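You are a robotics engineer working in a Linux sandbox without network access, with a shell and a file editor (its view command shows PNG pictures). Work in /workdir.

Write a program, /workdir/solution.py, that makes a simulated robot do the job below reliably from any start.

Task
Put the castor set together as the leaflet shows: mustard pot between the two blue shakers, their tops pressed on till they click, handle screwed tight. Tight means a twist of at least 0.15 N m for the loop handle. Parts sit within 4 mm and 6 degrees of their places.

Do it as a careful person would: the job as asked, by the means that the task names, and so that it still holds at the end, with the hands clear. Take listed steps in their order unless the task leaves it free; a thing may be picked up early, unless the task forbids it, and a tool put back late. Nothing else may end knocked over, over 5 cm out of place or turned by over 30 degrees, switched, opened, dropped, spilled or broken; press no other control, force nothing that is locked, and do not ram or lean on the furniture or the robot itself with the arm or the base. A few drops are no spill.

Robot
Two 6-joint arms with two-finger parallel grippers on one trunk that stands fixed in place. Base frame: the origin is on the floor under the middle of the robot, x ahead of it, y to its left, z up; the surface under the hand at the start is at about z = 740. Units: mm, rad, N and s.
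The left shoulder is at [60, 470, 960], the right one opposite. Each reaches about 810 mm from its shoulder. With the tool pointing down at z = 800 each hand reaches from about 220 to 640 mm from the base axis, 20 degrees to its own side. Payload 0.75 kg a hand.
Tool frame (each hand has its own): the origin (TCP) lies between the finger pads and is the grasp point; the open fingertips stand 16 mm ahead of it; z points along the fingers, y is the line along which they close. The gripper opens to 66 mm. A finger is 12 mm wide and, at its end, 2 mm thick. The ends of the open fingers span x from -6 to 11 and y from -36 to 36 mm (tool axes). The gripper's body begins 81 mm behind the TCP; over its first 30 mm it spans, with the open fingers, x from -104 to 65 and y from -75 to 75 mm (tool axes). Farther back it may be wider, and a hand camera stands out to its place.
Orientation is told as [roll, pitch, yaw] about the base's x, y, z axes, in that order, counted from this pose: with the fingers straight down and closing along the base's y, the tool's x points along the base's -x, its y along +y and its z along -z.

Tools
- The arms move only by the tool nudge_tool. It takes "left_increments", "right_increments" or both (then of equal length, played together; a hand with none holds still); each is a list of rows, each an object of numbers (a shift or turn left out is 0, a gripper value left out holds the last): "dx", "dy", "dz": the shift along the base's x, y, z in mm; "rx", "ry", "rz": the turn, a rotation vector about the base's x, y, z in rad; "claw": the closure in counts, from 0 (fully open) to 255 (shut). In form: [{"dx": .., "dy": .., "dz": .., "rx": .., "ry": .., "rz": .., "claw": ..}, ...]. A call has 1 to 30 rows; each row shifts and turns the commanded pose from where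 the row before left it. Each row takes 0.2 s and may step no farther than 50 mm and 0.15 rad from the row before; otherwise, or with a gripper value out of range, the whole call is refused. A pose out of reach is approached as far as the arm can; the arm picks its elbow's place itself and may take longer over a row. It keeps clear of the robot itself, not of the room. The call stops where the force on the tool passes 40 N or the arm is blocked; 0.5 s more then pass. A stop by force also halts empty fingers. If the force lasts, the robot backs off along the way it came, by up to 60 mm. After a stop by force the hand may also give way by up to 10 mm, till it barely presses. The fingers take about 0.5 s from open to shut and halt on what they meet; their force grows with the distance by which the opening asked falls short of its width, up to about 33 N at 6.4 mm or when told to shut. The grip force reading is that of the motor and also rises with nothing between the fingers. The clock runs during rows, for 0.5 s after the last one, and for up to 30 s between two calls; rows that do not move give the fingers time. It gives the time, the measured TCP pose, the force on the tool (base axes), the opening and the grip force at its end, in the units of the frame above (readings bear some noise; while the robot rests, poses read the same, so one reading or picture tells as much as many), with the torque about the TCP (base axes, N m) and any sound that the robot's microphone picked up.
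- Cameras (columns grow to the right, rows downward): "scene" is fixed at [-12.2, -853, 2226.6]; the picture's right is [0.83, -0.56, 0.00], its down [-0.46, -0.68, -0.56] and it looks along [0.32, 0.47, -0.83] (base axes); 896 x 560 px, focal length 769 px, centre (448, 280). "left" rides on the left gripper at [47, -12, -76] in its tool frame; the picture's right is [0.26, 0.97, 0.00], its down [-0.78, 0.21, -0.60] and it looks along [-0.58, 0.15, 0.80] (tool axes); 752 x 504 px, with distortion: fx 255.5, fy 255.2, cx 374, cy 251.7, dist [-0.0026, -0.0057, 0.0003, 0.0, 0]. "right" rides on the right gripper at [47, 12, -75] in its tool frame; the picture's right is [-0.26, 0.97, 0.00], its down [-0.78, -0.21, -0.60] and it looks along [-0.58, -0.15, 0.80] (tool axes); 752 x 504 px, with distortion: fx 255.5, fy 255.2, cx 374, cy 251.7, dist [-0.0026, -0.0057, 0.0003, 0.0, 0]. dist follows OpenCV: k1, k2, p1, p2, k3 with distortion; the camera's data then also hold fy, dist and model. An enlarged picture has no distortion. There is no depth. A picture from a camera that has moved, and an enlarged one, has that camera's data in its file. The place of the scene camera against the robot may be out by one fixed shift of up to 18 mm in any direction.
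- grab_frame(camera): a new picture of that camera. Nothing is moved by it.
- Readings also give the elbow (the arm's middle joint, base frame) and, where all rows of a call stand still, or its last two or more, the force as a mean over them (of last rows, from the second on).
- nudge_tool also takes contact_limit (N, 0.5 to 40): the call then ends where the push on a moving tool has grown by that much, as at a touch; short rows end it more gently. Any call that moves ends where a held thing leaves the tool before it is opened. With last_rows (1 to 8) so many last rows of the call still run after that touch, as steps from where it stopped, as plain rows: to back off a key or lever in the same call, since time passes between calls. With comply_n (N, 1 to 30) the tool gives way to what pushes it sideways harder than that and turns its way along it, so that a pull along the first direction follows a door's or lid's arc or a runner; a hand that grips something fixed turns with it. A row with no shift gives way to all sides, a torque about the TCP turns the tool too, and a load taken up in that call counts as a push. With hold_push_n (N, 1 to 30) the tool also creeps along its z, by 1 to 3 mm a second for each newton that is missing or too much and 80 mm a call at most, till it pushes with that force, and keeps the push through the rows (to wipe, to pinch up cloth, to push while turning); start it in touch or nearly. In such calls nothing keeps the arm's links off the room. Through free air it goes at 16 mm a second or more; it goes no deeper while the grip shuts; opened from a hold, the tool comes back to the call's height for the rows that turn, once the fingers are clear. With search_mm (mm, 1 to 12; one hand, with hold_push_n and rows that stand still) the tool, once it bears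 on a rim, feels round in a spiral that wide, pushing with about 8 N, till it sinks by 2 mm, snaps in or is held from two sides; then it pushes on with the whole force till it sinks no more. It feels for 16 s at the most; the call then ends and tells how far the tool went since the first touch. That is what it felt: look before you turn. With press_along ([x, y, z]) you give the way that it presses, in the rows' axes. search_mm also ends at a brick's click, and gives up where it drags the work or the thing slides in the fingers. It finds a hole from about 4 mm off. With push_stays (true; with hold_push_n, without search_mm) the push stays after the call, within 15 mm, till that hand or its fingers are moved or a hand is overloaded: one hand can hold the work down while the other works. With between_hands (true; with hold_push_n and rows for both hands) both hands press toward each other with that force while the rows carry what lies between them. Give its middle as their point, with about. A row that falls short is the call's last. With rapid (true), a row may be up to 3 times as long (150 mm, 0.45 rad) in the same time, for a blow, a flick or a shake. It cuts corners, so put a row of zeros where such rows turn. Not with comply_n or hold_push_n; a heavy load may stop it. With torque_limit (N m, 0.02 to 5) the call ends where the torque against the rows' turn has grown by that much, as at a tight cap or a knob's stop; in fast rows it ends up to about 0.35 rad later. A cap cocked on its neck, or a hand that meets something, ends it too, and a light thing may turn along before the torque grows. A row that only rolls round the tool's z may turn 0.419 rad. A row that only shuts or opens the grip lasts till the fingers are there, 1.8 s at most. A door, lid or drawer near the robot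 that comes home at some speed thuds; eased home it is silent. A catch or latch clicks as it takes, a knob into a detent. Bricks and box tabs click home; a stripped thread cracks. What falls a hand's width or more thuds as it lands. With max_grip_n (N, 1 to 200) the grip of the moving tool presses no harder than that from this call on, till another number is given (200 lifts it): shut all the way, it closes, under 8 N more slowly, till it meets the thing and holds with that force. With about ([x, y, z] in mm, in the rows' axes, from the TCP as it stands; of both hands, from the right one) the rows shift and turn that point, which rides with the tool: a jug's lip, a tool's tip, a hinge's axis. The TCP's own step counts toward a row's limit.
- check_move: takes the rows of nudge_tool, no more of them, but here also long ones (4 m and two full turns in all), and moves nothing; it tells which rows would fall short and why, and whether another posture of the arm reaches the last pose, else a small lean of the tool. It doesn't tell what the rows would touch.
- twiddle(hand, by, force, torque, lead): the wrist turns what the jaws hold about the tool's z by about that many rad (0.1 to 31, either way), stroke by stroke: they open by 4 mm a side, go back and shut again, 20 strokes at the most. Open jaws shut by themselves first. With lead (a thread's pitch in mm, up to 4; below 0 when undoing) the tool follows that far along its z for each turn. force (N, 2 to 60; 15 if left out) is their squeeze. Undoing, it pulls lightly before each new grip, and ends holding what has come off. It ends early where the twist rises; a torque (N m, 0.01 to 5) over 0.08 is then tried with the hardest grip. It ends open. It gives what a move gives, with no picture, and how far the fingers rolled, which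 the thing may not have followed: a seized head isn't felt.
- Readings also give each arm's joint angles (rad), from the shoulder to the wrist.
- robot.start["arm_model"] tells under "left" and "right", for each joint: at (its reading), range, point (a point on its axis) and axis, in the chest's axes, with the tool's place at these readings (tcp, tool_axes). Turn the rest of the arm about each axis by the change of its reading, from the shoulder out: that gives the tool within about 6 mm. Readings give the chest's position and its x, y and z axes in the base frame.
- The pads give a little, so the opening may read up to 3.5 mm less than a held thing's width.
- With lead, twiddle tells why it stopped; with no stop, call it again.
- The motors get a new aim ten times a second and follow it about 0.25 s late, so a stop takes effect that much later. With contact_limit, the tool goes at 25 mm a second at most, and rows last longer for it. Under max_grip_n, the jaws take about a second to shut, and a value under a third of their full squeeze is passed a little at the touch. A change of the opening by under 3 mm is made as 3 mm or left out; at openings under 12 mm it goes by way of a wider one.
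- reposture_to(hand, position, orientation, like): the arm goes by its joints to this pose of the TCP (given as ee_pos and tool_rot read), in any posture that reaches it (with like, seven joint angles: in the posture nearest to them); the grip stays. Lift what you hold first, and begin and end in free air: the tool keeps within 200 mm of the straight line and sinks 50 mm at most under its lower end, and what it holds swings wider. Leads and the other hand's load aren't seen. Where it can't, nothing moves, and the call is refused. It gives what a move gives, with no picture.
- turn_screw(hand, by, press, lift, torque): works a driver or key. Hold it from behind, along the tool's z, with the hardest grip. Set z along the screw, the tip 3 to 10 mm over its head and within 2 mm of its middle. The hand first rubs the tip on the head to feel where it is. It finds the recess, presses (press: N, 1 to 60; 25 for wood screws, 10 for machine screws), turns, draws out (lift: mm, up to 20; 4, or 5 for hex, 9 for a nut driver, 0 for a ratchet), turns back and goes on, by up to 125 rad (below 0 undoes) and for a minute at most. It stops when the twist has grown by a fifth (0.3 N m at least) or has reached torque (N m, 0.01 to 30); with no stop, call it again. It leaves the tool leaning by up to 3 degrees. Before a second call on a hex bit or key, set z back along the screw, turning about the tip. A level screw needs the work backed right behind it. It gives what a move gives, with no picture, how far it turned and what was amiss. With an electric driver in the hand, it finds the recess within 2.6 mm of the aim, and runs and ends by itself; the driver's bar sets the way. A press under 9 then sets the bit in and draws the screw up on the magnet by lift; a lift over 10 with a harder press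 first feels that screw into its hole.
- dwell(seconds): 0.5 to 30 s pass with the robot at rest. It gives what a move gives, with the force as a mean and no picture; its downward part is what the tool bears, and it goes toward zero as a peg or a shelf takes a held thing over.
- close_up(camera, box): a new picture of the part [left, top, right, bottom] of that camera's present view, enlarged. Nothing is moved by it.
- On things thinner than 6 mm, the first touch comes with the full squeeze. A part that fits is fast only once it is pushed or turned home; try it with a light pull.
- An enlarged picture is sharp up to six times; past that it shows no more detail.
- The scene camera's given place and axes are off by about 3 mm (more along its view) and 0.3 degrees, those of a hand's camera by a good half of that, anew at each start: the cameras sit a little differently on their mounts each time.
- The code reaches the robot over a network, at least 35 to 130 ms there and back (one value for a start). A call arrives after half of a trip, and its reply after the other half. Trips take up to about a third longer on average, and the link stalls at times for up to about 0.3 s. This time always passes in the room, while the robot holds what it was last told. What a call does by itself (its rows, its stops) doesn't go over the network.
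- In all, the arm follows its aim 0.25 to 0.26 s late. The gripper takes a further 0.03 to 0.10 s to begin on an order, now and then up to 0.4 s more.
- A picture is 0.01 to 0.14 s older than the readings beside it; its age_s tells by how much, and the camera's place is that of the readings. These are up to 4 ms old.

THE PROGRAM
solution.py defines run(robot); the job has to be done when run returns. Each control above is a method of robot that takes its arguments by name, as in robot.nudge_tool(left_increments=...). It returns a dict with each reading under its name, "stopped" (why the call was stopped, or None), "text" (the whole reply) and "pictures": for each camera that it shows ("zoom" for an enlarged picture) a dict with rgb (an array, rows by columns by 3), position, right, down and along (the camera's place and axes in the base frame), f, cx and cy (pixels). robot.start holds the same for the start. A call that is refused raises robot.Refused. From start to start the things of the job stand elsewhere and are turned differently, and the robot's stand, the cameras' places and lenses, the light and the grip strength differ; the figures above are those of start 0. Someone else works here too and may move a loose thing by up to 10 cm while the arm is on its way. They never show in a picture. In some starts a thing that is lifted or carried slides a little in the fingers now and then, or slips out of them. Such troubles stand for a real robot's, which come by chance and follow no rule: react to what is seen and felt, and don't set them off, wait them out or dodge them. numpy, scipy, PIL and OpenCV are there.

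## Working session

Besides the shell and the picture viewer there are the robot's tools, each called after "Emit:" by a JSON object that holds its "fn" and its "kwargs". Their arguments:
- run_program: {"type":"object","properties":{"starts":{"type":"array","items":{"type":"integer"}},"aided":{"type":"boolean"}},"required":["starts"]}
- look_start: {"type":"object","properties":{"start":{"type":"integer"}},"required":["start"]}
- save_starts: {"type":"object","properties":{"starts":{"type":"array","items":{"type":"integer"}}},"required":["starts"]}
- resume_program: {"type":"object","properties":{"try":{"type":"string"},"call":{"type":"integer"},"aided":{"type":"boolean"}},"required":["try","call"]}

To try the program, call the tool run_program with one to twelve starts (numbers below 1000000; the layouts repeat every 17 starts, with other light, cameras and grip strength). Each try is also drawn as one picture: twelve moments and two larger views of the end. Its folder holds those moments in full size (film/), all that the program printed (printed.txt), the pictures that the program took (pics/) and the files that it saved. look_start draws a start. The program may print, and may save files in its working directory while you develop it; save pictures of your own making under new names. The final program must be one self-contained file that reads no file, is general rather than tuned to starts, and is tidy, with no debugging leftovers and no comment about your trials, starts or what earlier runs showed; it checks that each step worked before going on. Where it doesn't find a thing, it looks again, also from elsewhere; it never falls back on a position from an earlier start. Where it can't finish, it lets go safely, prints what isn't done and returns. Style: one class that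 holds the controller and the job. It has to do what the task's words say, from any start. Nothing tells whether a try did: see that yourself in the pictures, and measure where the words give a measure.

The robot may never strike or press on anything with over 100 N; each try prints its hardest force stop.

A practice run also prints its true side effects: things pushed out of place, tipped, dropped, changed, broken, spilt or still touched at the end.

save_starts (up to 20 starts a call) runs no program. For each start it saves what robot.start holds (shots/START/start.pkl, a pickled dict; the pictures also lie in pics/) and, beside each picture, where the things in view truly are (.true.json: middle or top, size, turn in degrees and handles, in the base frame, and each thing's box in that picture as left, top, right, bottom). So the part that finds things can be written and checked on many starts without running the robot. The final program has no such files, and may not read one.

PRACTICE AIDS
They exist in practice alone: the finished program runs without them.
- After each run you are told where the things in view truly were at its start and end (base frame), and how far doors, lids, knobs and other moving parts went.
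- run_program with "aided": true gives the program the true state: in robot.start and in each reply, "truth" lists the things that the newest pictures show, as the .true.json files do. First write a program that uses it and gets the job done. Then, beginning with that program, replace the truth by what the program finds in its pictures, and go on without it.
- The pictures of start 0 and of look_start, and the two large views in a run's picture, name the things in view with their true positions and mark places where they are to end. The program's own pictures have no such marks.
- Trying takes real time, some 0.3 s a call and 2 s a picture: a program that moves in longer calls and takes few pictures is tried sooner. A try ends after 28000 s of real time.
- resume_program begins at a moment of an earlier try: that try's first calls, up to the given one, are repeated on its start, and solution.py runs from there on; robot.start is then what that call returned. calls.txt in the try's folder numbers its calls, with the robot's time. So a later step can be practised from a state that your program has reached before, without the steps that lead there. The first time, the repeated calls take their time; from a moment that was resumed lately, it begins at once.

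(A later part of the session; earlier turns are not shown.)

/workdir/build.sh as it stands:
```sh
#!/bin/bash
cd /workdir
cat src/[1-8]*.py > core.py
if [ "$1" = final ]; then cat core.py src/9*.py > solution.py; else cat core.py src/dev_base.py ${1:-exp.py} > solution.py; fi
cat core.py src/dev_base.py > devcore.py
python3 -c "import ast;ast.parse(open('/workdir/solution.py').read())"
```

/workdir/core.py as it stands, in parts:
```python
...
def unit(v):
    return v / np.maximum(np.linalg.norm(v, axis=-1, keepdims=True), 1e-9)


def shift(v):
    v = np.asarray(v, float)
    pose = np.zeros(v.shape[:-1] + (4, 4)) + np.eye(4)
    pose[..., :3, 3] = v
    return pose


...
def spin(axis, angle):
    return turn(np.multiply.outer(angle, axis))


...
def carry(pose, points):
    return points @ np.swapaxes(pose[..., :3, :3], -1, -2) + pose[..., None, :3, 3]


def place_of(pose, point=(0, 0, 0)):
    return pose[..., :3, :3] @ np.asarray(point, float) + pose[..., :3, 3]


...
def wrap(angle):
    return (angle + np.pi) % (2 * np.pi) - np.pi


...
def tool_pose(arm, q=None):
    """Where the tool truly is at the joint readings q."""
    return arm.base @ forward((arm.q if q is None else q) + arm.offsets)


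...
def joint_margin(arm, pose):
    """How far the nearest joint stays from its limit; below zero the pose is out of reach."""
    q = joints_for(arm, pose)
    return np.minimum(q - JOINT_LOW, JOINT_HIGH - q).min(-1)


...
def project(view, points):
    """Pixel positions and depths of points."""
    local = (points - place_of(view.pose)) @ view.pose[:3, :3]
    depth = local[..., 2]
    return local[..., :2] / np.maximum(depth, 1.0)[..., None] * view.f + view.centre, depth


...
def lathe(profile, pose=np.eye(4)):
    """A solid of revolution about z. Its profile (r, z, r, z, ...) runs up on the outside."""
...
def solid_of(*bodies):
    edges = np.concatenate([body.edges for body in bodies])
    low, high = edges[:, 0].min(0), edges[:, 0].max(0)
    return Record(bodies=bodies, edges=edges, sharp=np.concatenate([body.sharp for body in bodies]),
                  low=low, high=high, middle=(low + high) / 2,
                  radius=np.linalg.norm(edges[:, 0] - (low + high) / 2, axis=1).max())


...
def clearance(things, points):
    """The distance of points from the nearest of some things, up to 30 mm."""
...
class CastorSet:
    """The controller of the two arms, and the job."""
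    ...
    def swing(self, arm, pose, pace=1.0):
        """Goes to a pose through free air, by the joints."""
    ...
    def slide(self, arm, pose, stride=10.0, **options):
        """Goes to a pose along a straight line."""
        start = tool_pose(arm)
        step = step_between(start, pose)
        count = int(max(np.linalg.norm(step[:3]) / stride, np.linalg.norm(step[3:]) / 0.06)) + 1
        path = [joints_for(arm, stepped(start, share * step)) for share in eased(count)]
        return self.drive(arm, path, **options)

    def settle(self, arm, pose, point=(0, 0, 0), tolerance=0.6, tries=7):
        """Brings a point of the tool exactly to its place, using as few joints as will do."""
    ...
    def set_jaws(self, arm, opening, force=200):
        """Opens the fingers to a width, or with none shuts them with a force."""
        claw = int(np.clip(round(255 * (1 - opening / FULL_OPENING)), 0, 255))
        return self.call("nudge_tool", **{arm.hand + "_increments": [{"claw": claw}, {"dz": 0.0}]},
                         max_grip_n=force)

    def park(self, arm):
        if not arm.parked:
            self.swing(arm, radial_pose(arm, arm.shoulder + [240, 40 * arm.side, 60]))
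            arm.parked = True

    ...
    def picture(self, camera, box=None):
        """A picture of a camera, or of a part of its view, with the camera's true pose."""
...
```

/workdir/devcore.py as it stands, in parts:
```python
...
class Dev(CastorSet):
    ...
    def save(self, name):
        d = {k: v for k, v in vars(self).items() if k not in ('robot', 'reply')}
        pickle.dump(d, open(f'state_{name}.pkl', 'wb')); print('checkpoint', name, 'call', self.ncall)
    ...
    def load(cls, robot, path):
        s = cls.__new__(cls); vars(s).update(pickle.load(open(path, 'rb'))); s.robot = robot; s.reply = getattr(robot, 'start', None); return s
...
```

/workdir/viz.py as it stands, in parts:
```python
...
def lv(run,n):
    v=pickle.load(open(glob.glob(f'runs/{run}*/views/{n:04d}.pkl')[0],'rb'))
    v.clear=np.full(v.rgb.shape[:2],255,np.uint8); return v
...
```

View /workdir/v/a.png

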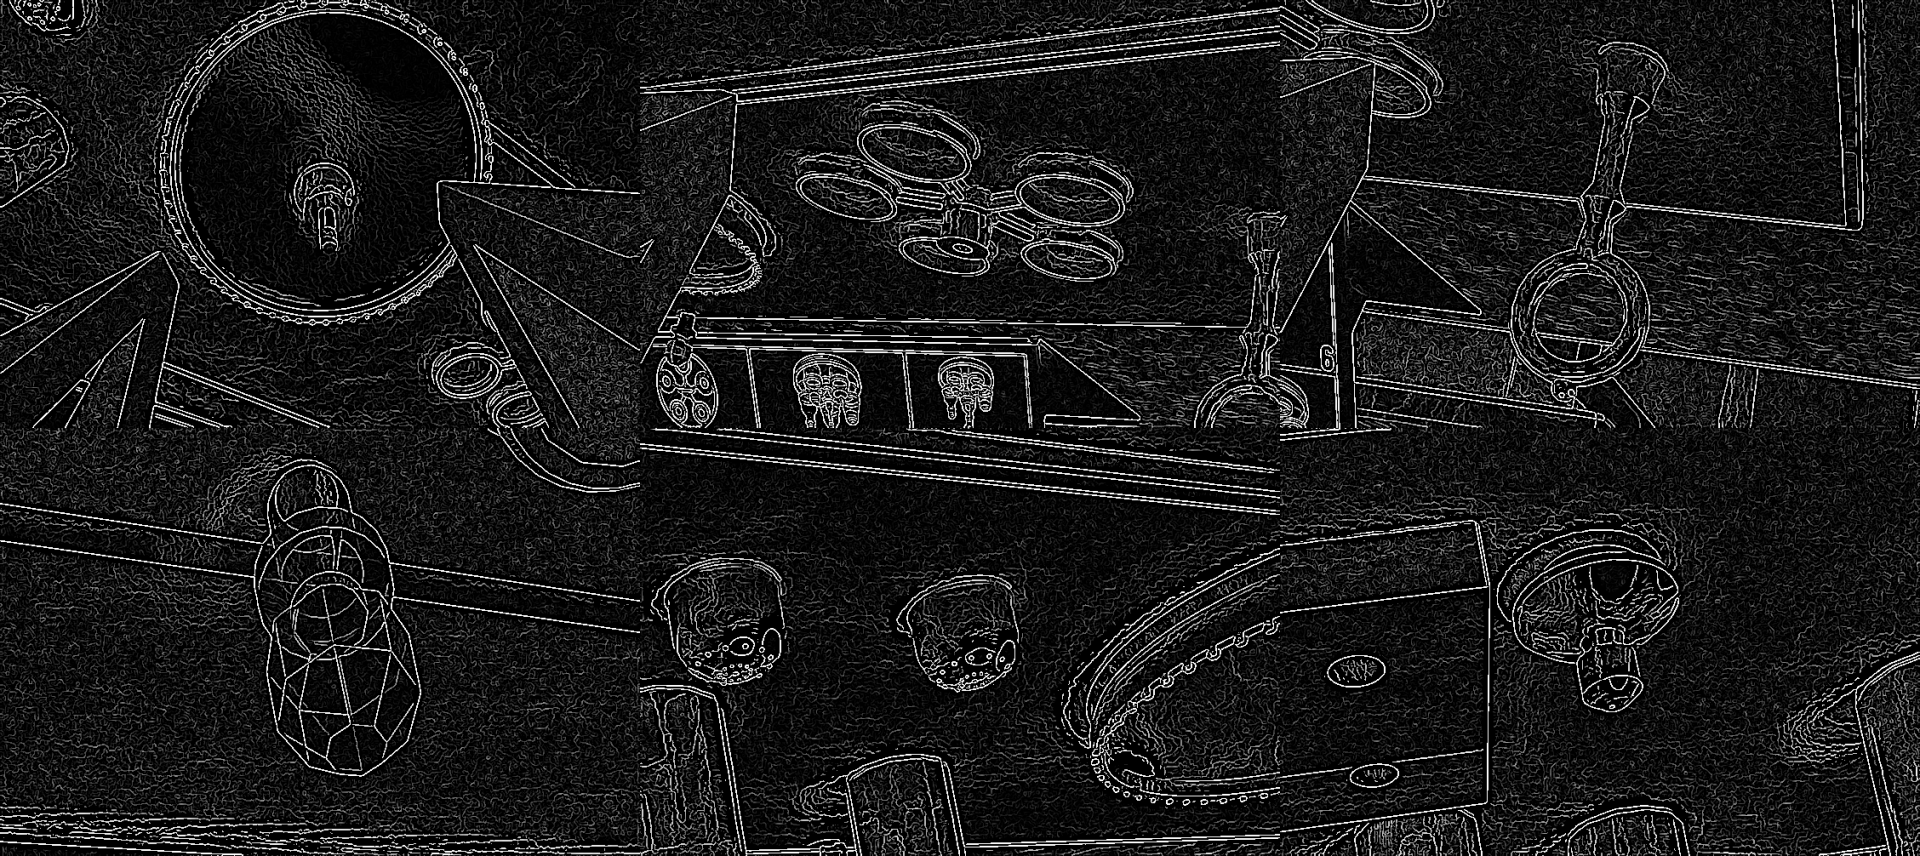

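```bash
cd /workdir; cat > exp.py <<'E'
CastorSet.clear_pixels=lambda self,view: np.full(view.rgb.shape[:2],255,np.uint8)
def shot(d,cam,target,size):
    L=d.lenses[cam]; arm=d.arms.get(cam); v=Record(pose=tool_pose(arm)@arm.mount if arm else d.scene.pose,f=L.f,centre=L.centre)
    uv,z=project(v,np.array(target,float)); h=max(L.size[1]/12,L.f*size/z/2); w=h*L.size[0]/L.size[1]
    return d.picture(cam,[max(0,uv[0]-w),max(0,uv[1]-h),min(L.size[0],uv[0]+w),min(L.size[1],uv[1]+h)])
def frame_of(x,z,p):
    P=shift(p); P[:3,:3]=np.c_[x,np.cross(z,x),z]; return P
def run(robot):
    d=Dev.load(robot,'/workdir/runs/007_start2/state_end.pkl'); R=d.arms['right']; rng=np.random.default_rng(0)
    eye=place_of(d.scene.pose); print(eye)
    for ang in (0,np.pi/2,np.pi,-np.pi/2):
        best=None
        for k in range(3000):
            p=np.array([rng.uniform(380,520),rng.uniform(-200,0),rng.uniform(930,1000)]); u=unit(eye-p); z=unit(np.cross(u,rng.normal(size=3)))
            if z[2]>0: continue
            P=frame_of(u,z,p)@spin(Z,ang); m=joint_margin(R,P)
            w=place_of(P,[0,0,-200]); sc=min(m,.3)+.2*min(np.linalg.norm(np.cross(unit(R.shoulder+[150,0,250]-p),u)),.6)-.1*z[2]
            if best is None or sc>best[0]: best=(sc,P,m)
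        d.swing(R,best[1]); d.settle(R,best[1],tries=2); P=tool_pose(R)
        a=shot(d,'scene',place_of(P,[0,0,-30]),140); b=shot(d,'scene',place_of(P,[0,0,-90]),330); print('grip',ang,round(best[2],2),a.n,b.n)
        if ang==0:
            for o in (45,30,15,0,66):
                r=d.set_jaws(R,o); a=shot(d,'scene',place_of(P,[0,0,-30]),140); b=d.picture('right'); print('jaws',o,r['right_width'],r['right_finger_force'],r['time'],a.n,b.n)
    d.park(R)
    T=[t for t in pickle.load(open('/workdir/runs/007_start2/truth.pkl','rb'))[:-1]]
    T[6]['centre']=[585,-160,786]
    things=[Record(solid=solid_of(lathe([0,0,t['size'][0]/2,0,t['size'][0]/2,t['size'][2],0,t['size'][2]])),pose=shift([*t['centre'][:2],t['foot_top_z'][0]])) for t in T]
    g=np.array([[x,y,z] for x in np.linspace(-110,75,9) for y in np.linspace(-75,75,7) for z in (-81,-110,-150,-200)]+[[x,y,z] for x in(-15,15) for y in(-60,-35,35,60) for z in(16,-10,-30,-55)])
    for i in (0,1,12,10,9,7,8,2,3):
        t=T[i]; c=np.array(t['centre'],float); arm=d.arms['left' if c[1]>100 else 'right']
        for a in d.arms.values():
            if a is not arm: d.park(a)
        C=[]
        for k in range(1500):
            az=rng.uniform(-np.pi,np.pi); el=rng.uniform(0.05,.6); u=np.array([np.cos(az)*np.cos(el),np.sin(az)*np.cos(el),np.sin(el)]); D=rng.uniform(170,300)
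            x=unit(np.cross(np.cross(Z,u),u)); P=frame_of(x if x[2]<0 else -x,-u,c+u*D)@spin(Z,rng.uniform(-.6,.6))@spin(Y,rng.uniform(0,.15))@shift(-place_of(arm.mount))
            if joint_margin(arm,P)<0.03: continue
            G=carry(P,g)
            if G[:,2].min()<785 or G[:,0].max()>680 or (G[G[:,0]<200,2]<860).any() or clearance(things,G).min()<20: continue
            if clearance([o for j,o in enumerate(things) if j!=i],c+np.outer(np.arange(0,D,5),u)).min()<min(t['size'][0]/2,20): continue
            C.append((el+D/2000,az,P))
        C.sort(key=lambda c:c[0]); used=[]
        for sc,az,P in C:
            if any(abs(wrap(az-a))<.6 for a in used): continue
            used.append(az); H=shift([0,0,990-place_of(P)[2]])@P
            if joint_margin(arm,H)<0: H=shift([0,0,90])@P
            d.swing(arm,H); d.slide(arm,P,30); v=shot(d,arm.hand,c,t['size'][2]*1.35 if i!=1 else 110); print(t['name'],v.n,round(sc,2),round(az,2))
            if i==0: print(shot(d,arm.hand,c,170).n)
            d.slide(arm,H,30)
            if len(used)==2: break
    for a in d.arms.values(): d.park(a)
    d.save('end')
E
./build.sh
```

```text
(no output)
```

Emit:
{"fn": "resume_program", "kwargs": {"try": "007_start2", "call": 168, "aided": true}}

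```text
start 2: the program ran to its end; ended at 526 s after 129 calls; force stops 0; side effects: none; picture: runs/008_start2/film.png
truly, at the start (base frame, mm): castor stand middle [469.0, -32.0, 787.0], turned 11.0 degrees; ring frame middle [481.0, 180.0, 761.0], turned -95.0 degrees; red cruet middle [588.0, -397.0, 795.0], turned 62.0 degrees; glass stopper middle [647.0, -142.0, 769.0], turned -109.0 degrees; red cruet middle [663.0, -284.0, 795.0], turned -83.0 degrees; glass stopper middle [669.0, -219.0, 760.0], turned -147.0 degrees; blue shaker middle [531.0, -178.0, 786.0], turned -88.0 degrees; blue shaker middle [533.0, -248.0, 786.0], turned -88.0 degrees; yellow mustard pot middle [610.0, -326.0, 778.0], turned -88.0 degrees; mustard lid middle [466.0, -354.0, 765.0], turned -124.0 degrees; shaker top middle [461.0, -180.0, 760.0], turned -88.0 degrees; shaker top middle [463.0, -250.0, 760.0], turned -88.0 degrees; loop handle middle [517.0, 312.0, 805.0], turned -88.0 degrees; purple felt board middle [527.0, -33.0, 752.0], turned -88.0 degrees
truly, at the end (base frame, mm): castor stand middle [469.0, -32.0, 787.0], turned 11.0 degrees; ring frame middle [481.0, 180.0, 761.0], turned -95.0 degrees; red cruet middle [588.0, -397.0, 795.0], turned 62.0 degrees; glass stopper middle [647.0, -142.0, 769.0], turned -109.0 degrees; red cruet middle [663.0, -284.0, 795.0], turned -83.0 degrees; glass stopper middle [669.0, -219.0, 760.0], turned -147.0 degrees; blue shaker middle [578.0, -144.0, 786.0], turned -73.0 degrees; blue shaker middle [533.0, -248.0, 786.0], turned -88.0 degrees; yellow mustard pot middle [610.0, -326.0, 778.0], turned -88.0 degrees; mustard lid middle [466.0, -354.0, 765.0], turned -124.0 degrees; shaker top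 middle [461.0, -180.0, 760.0], turned -88.0 degrees; shaker top middle [463.0, -250.0, 760.0], turned -88.0 degrees; loop handle middle [517.0, 312.0, 805.0], turned -88.0 degrees
[ 317.07 -705.85 1435.8 ]
grip 0 0.31 172 173
jaws 45 44.9 0.1 248.4 175 176
jaws 30 29.9 0.1 249.7 178 179
jaws 15 15.0 0.1 251.2 181 182
jaws 0 0.0 23.5 252.6 184 185
jaws 66 66.0 0.1 254.5 187 188
grip 1.5707963267948966 0.31 192 193
grip 3.141592653589793 0.36 197 198
grip -1.5707963267948966 0.31 204 205
castor stand 211 0.37 -1.54
212
castor stand 217 0.46 3.01
218
ring frame 223 0.36 1.85
ring frame 228 0.49 -2.6
loop handle 233 0.17 2.04
loop handle 237 0.2 1.39
shaker top 243 0.43 -1.98
shaker top 248 0.52 2.98
mustard lid 253 0.34 -2.03
mustard lid 257 0.35 -1.39
blue shaker 261 0.26 -1.92
blue shaker 266 0.28 2.87
yellow mustard pot 270 0.36 2.79
yellow mustard pot 275 0.44 -2.44
red cruet 279 0.22 -1.77
red cruet 285 0.23 2.61
glass stopper 290 0.46 -2.04
glass stopper 295 0.59 2.96
checkpoint end call 297
```

```bash
cd /workdir; cat >> viz.py <<'E'
def ortho(v,P,u,w,ru,rw,k,step=10,grid=True,gain=1.):
    """warp picture onto plane through P's origin spanned by world dirs u (right), w (up)"""
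    U,W=np.meshgrid(np.arange(ru[0],ru[1],1/k),np.arange(rw[1],rw[0],-1/k)); pix,_=project(v,P+U[...,None]*u+W[...,None]*w); pix=pix.astype('f4')
    im=cv2.remap(v.rgb,pix[...,0],pix[...,1],cv2.INTER_CUBIC); im=(255*(im/255.)**gain).astype('u1'); g=im.copy()
    for a in range(-300,300,step):
        if ru[0]<=a<ru[1]: x=int(round((a-ru[0])*k)); cv2.line(g,(x,0),(x,im.shape[0]),(0,255,255),1); cv2.putText(im,str(a),(x+2,12),0,.4,(255,255,0))
        if rw[0]<a<=rw[1]: y=int(round((rw[1]-a)*k)); cv2.line(g,(0,y),(im.shape[1],y),(0,255,255),1); cv2.putText(im,str(a),(2,y-2),0,.4,(255,255,0))
    return cv2.addWeighted(im,.75,g,.25,0) if grid else im
E
cat > t4.py <<'E'
from viz import *
A=[]
for n,ax in ((173,1),(193,0),(198,1),(205,0)):
    v=lv('008',n); P=v.tools['right']; A.append(ortho(v,place_of(P),P[:3,ax],-P[:3,2],(-125,125),(-30,230),1.9,20,gain=.55))
B=[]
for n,ax in ((172,1),(184,1),(192,0),(204,0)):
    v=lv('008',n); P=v.tools['right']; B.append(ortho(v,place_of(P),P[:3,ax],-P[:3,2],(-62.5,62.5),(-25,95),3.8,10,gain=.55))
cv2.imwrite('v/a.png',np.vstack([np.hstack(A),np.hstack(B)])[...,::-1])
E
python3 t4.py
```

```text
(no output)
```

View /workdir/v/a.png

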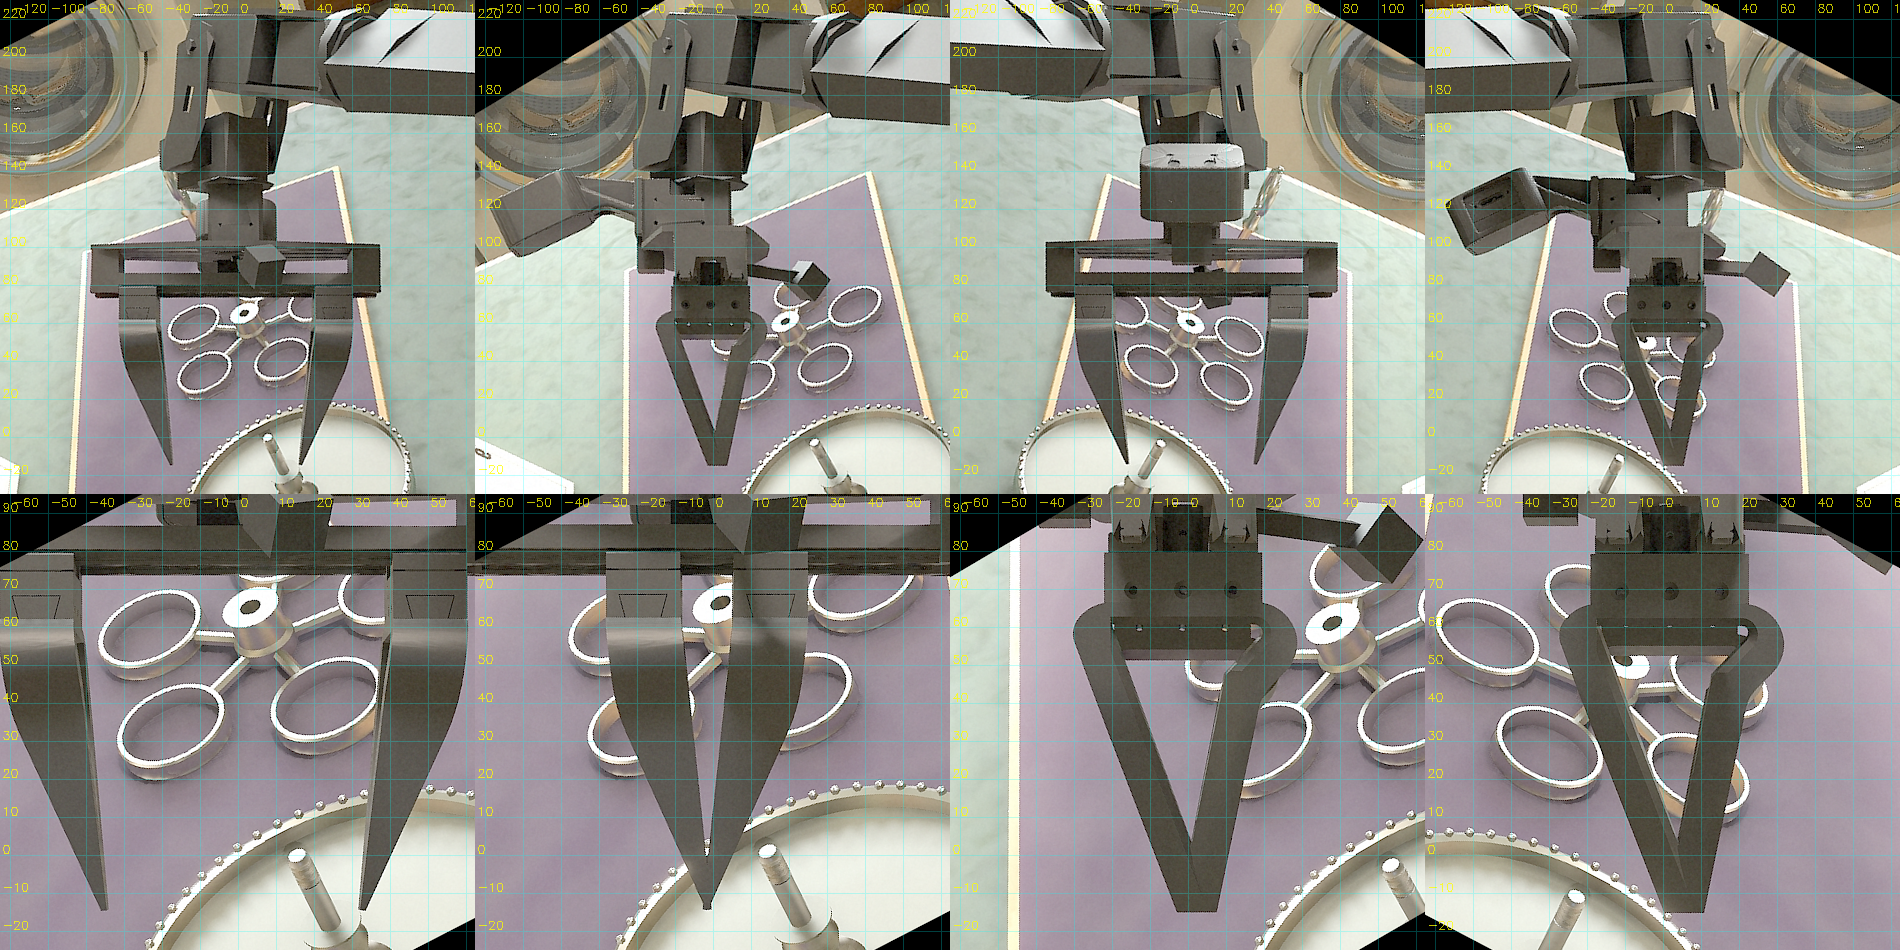

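```bash
cd /workdir; cat > t4.py <<'E'
from viz import *
def side(n,c,ru,rw,k):
    v=lv('008',n); c=np.array(c,float); u=unit(np.cross(Z,place_of(v.pose)-c)); return ortho(v,c,u,Z,ru,rw,k,5,gain=.7)
A=[side(211,(469,-32,749),(-20,20),(-5,85),10),side(233,(517,312,749),(-27,27),(-5,123.5),7),side(261,(533,-248,749),(-25,25),(-5,85),10),side(279,(588,-397,749),(-25,25),(-4,96),9)]
h=min(a.shape[0] for a in A)
cv2.imwrite('v/a.png',np.hstack([a[:h] for a in A])[...,::-1])
A=[side(243,(461,-180,749),(-20,20),(-12,42),12),side(253,(466,-354,749),(-22,22),(-12,42),12),side(290,(647,-142,749),(-14,14),(-8,46),12),side(270,(610,-326,749),(-25,25),(-8,64),9)]
h=min(a.shape[0] for a in A)
B=[side(212,(469,-32,749),(-95,95),(-30,45),9.55)]
a=np.hstack([a[:h] for a in A]); w=min(a.shape[1],B[0].shape[1])
cv2.imwrite('v/b.png',np.vstack([a[:,:w],B[0][:,:w]])[...,::-1])
E
python3 t4.py
```

```text
(no output)
```

View /workdir/v/a.png

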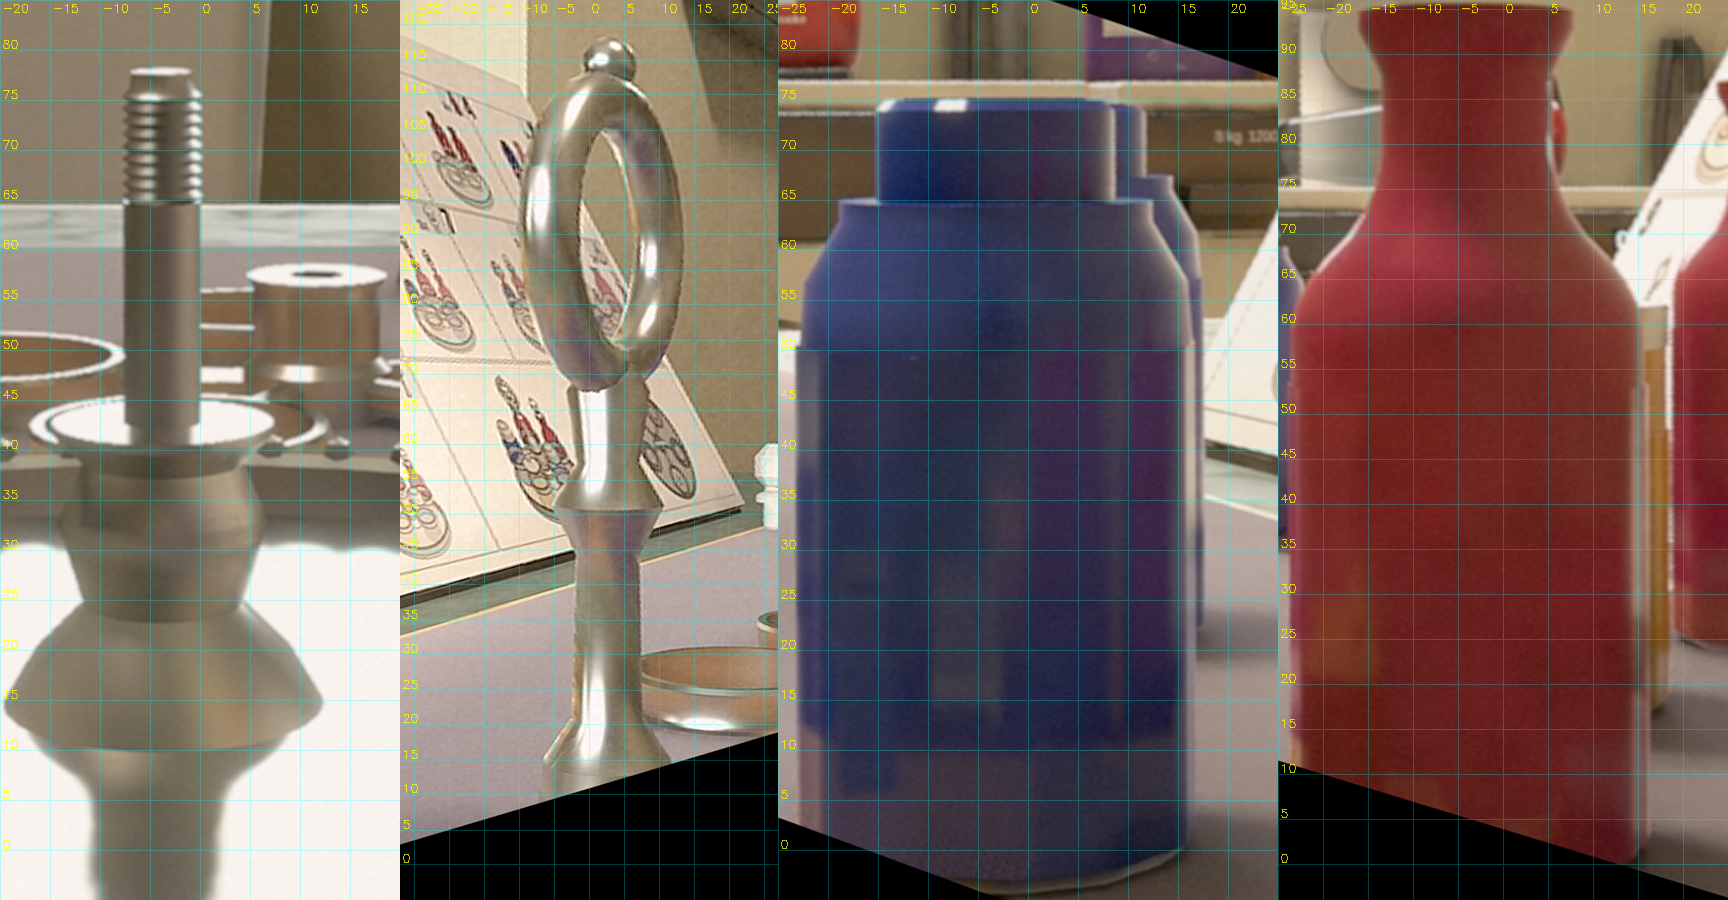

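View /workdir/v/b.png

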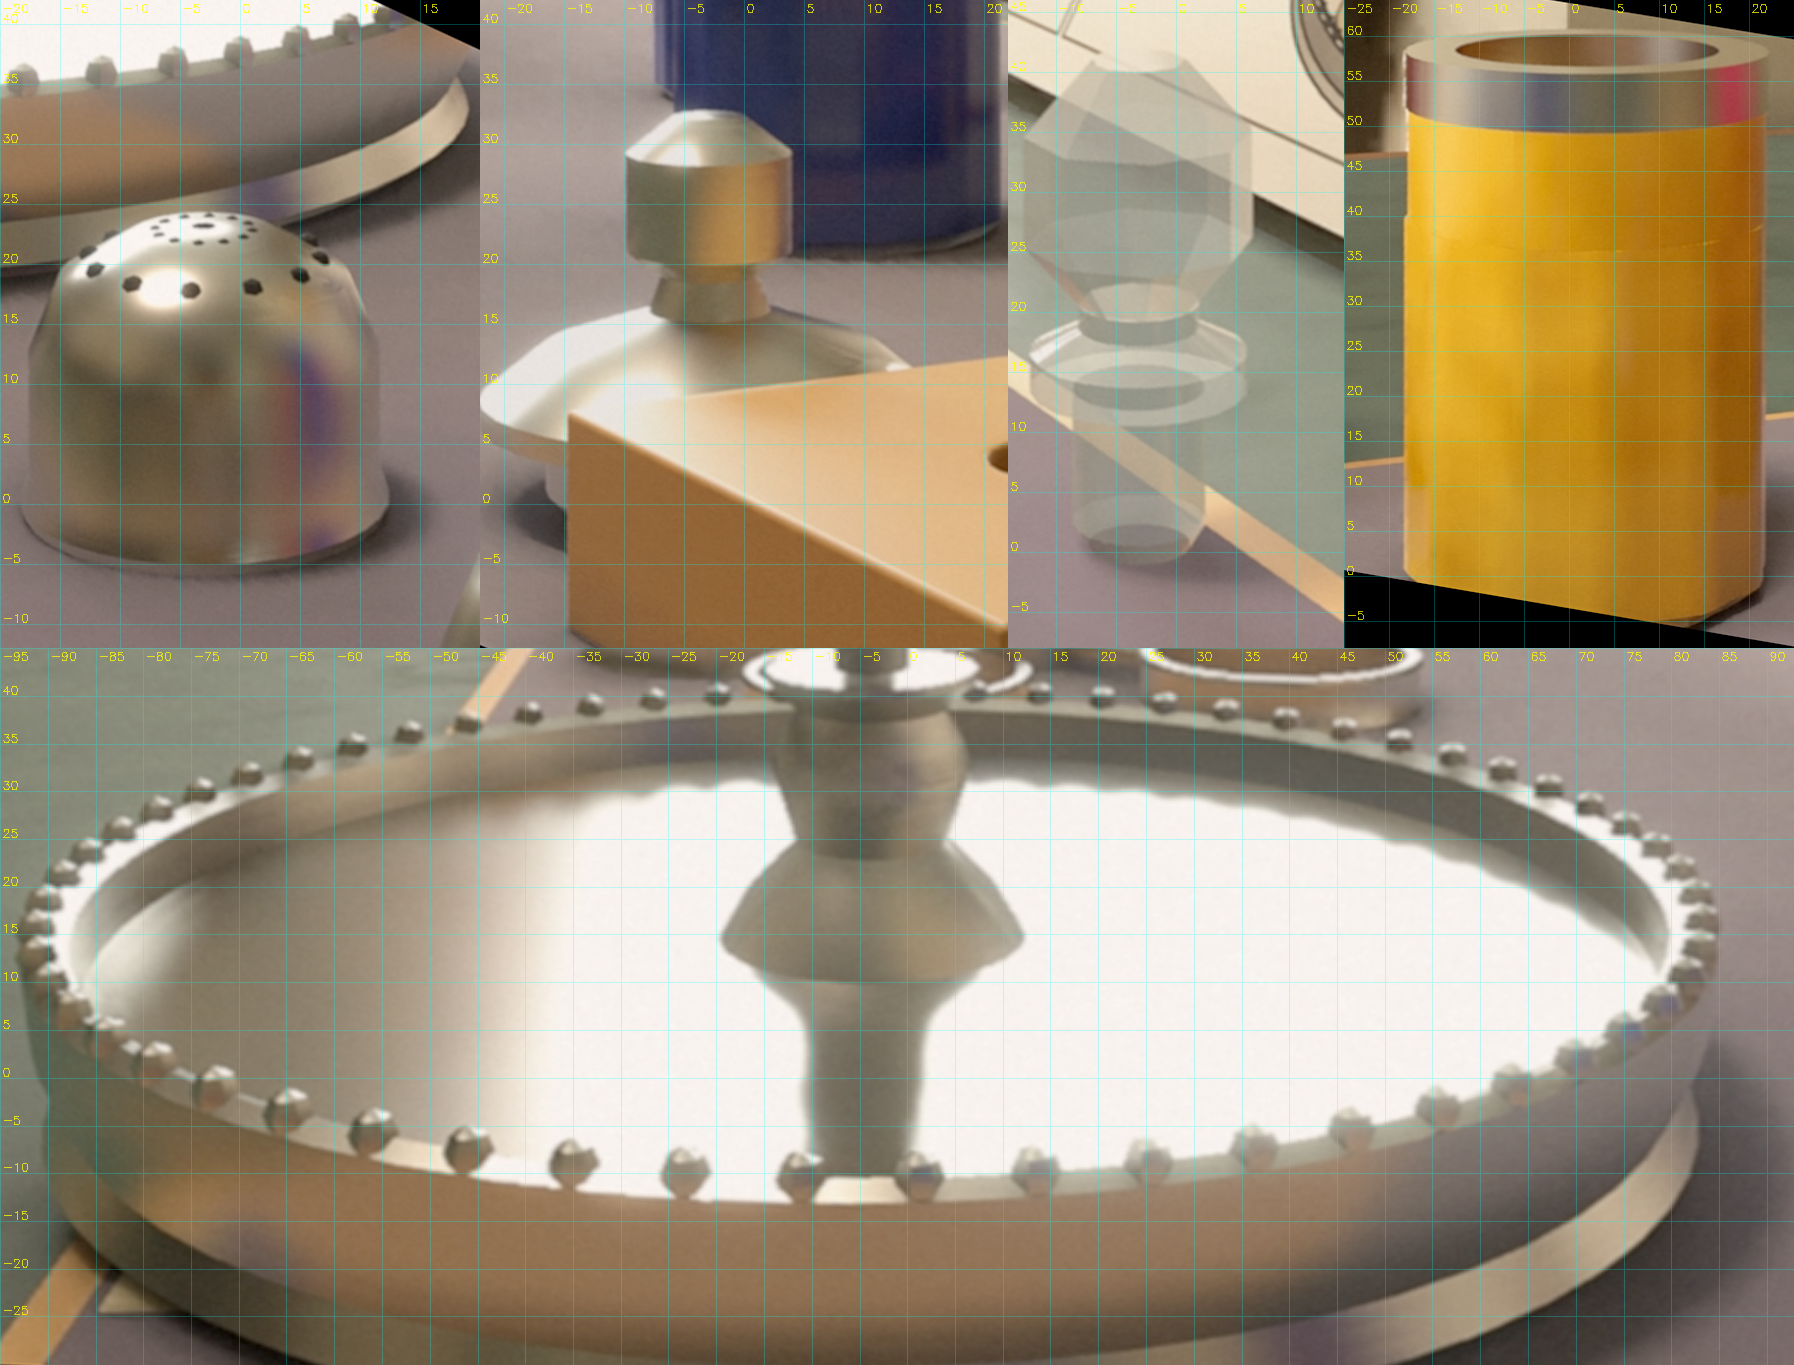

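```bash
cd /workdir; cat > t4.py <<'E'
from viz import *
def side(n,c,ru,rw,k,run='008'):
    v=lv(run,n); c=np.array(c,float); u=unit(np.cross(Z,place_of(v.pose)-c)); return ortho(v,c,u,Z,ru,rw,k,5,gain=.7)
a=ortho(lv('007',57),np.array([477,180,759.]),X,Y,(-85,85),(-85,85),5.3,10,gain=.8)
b=side(223,(477,180,749.7),(-50,50),(-20,40),9)
c=side(237,(513,312,749.7),(-25,25),(-5,35),9); d=side(257,(462,-354,749.7),(-25,25),(-5,35),9)
r=np.vstack([b,np.hstack([c,d])]); h=min(len(a),len(r))
cv2.imwrite('v/a.png',np.hstack([a[:h],r[:h]])[...,::-1])
E
python3 t4.py
```

```text
(no output)
```

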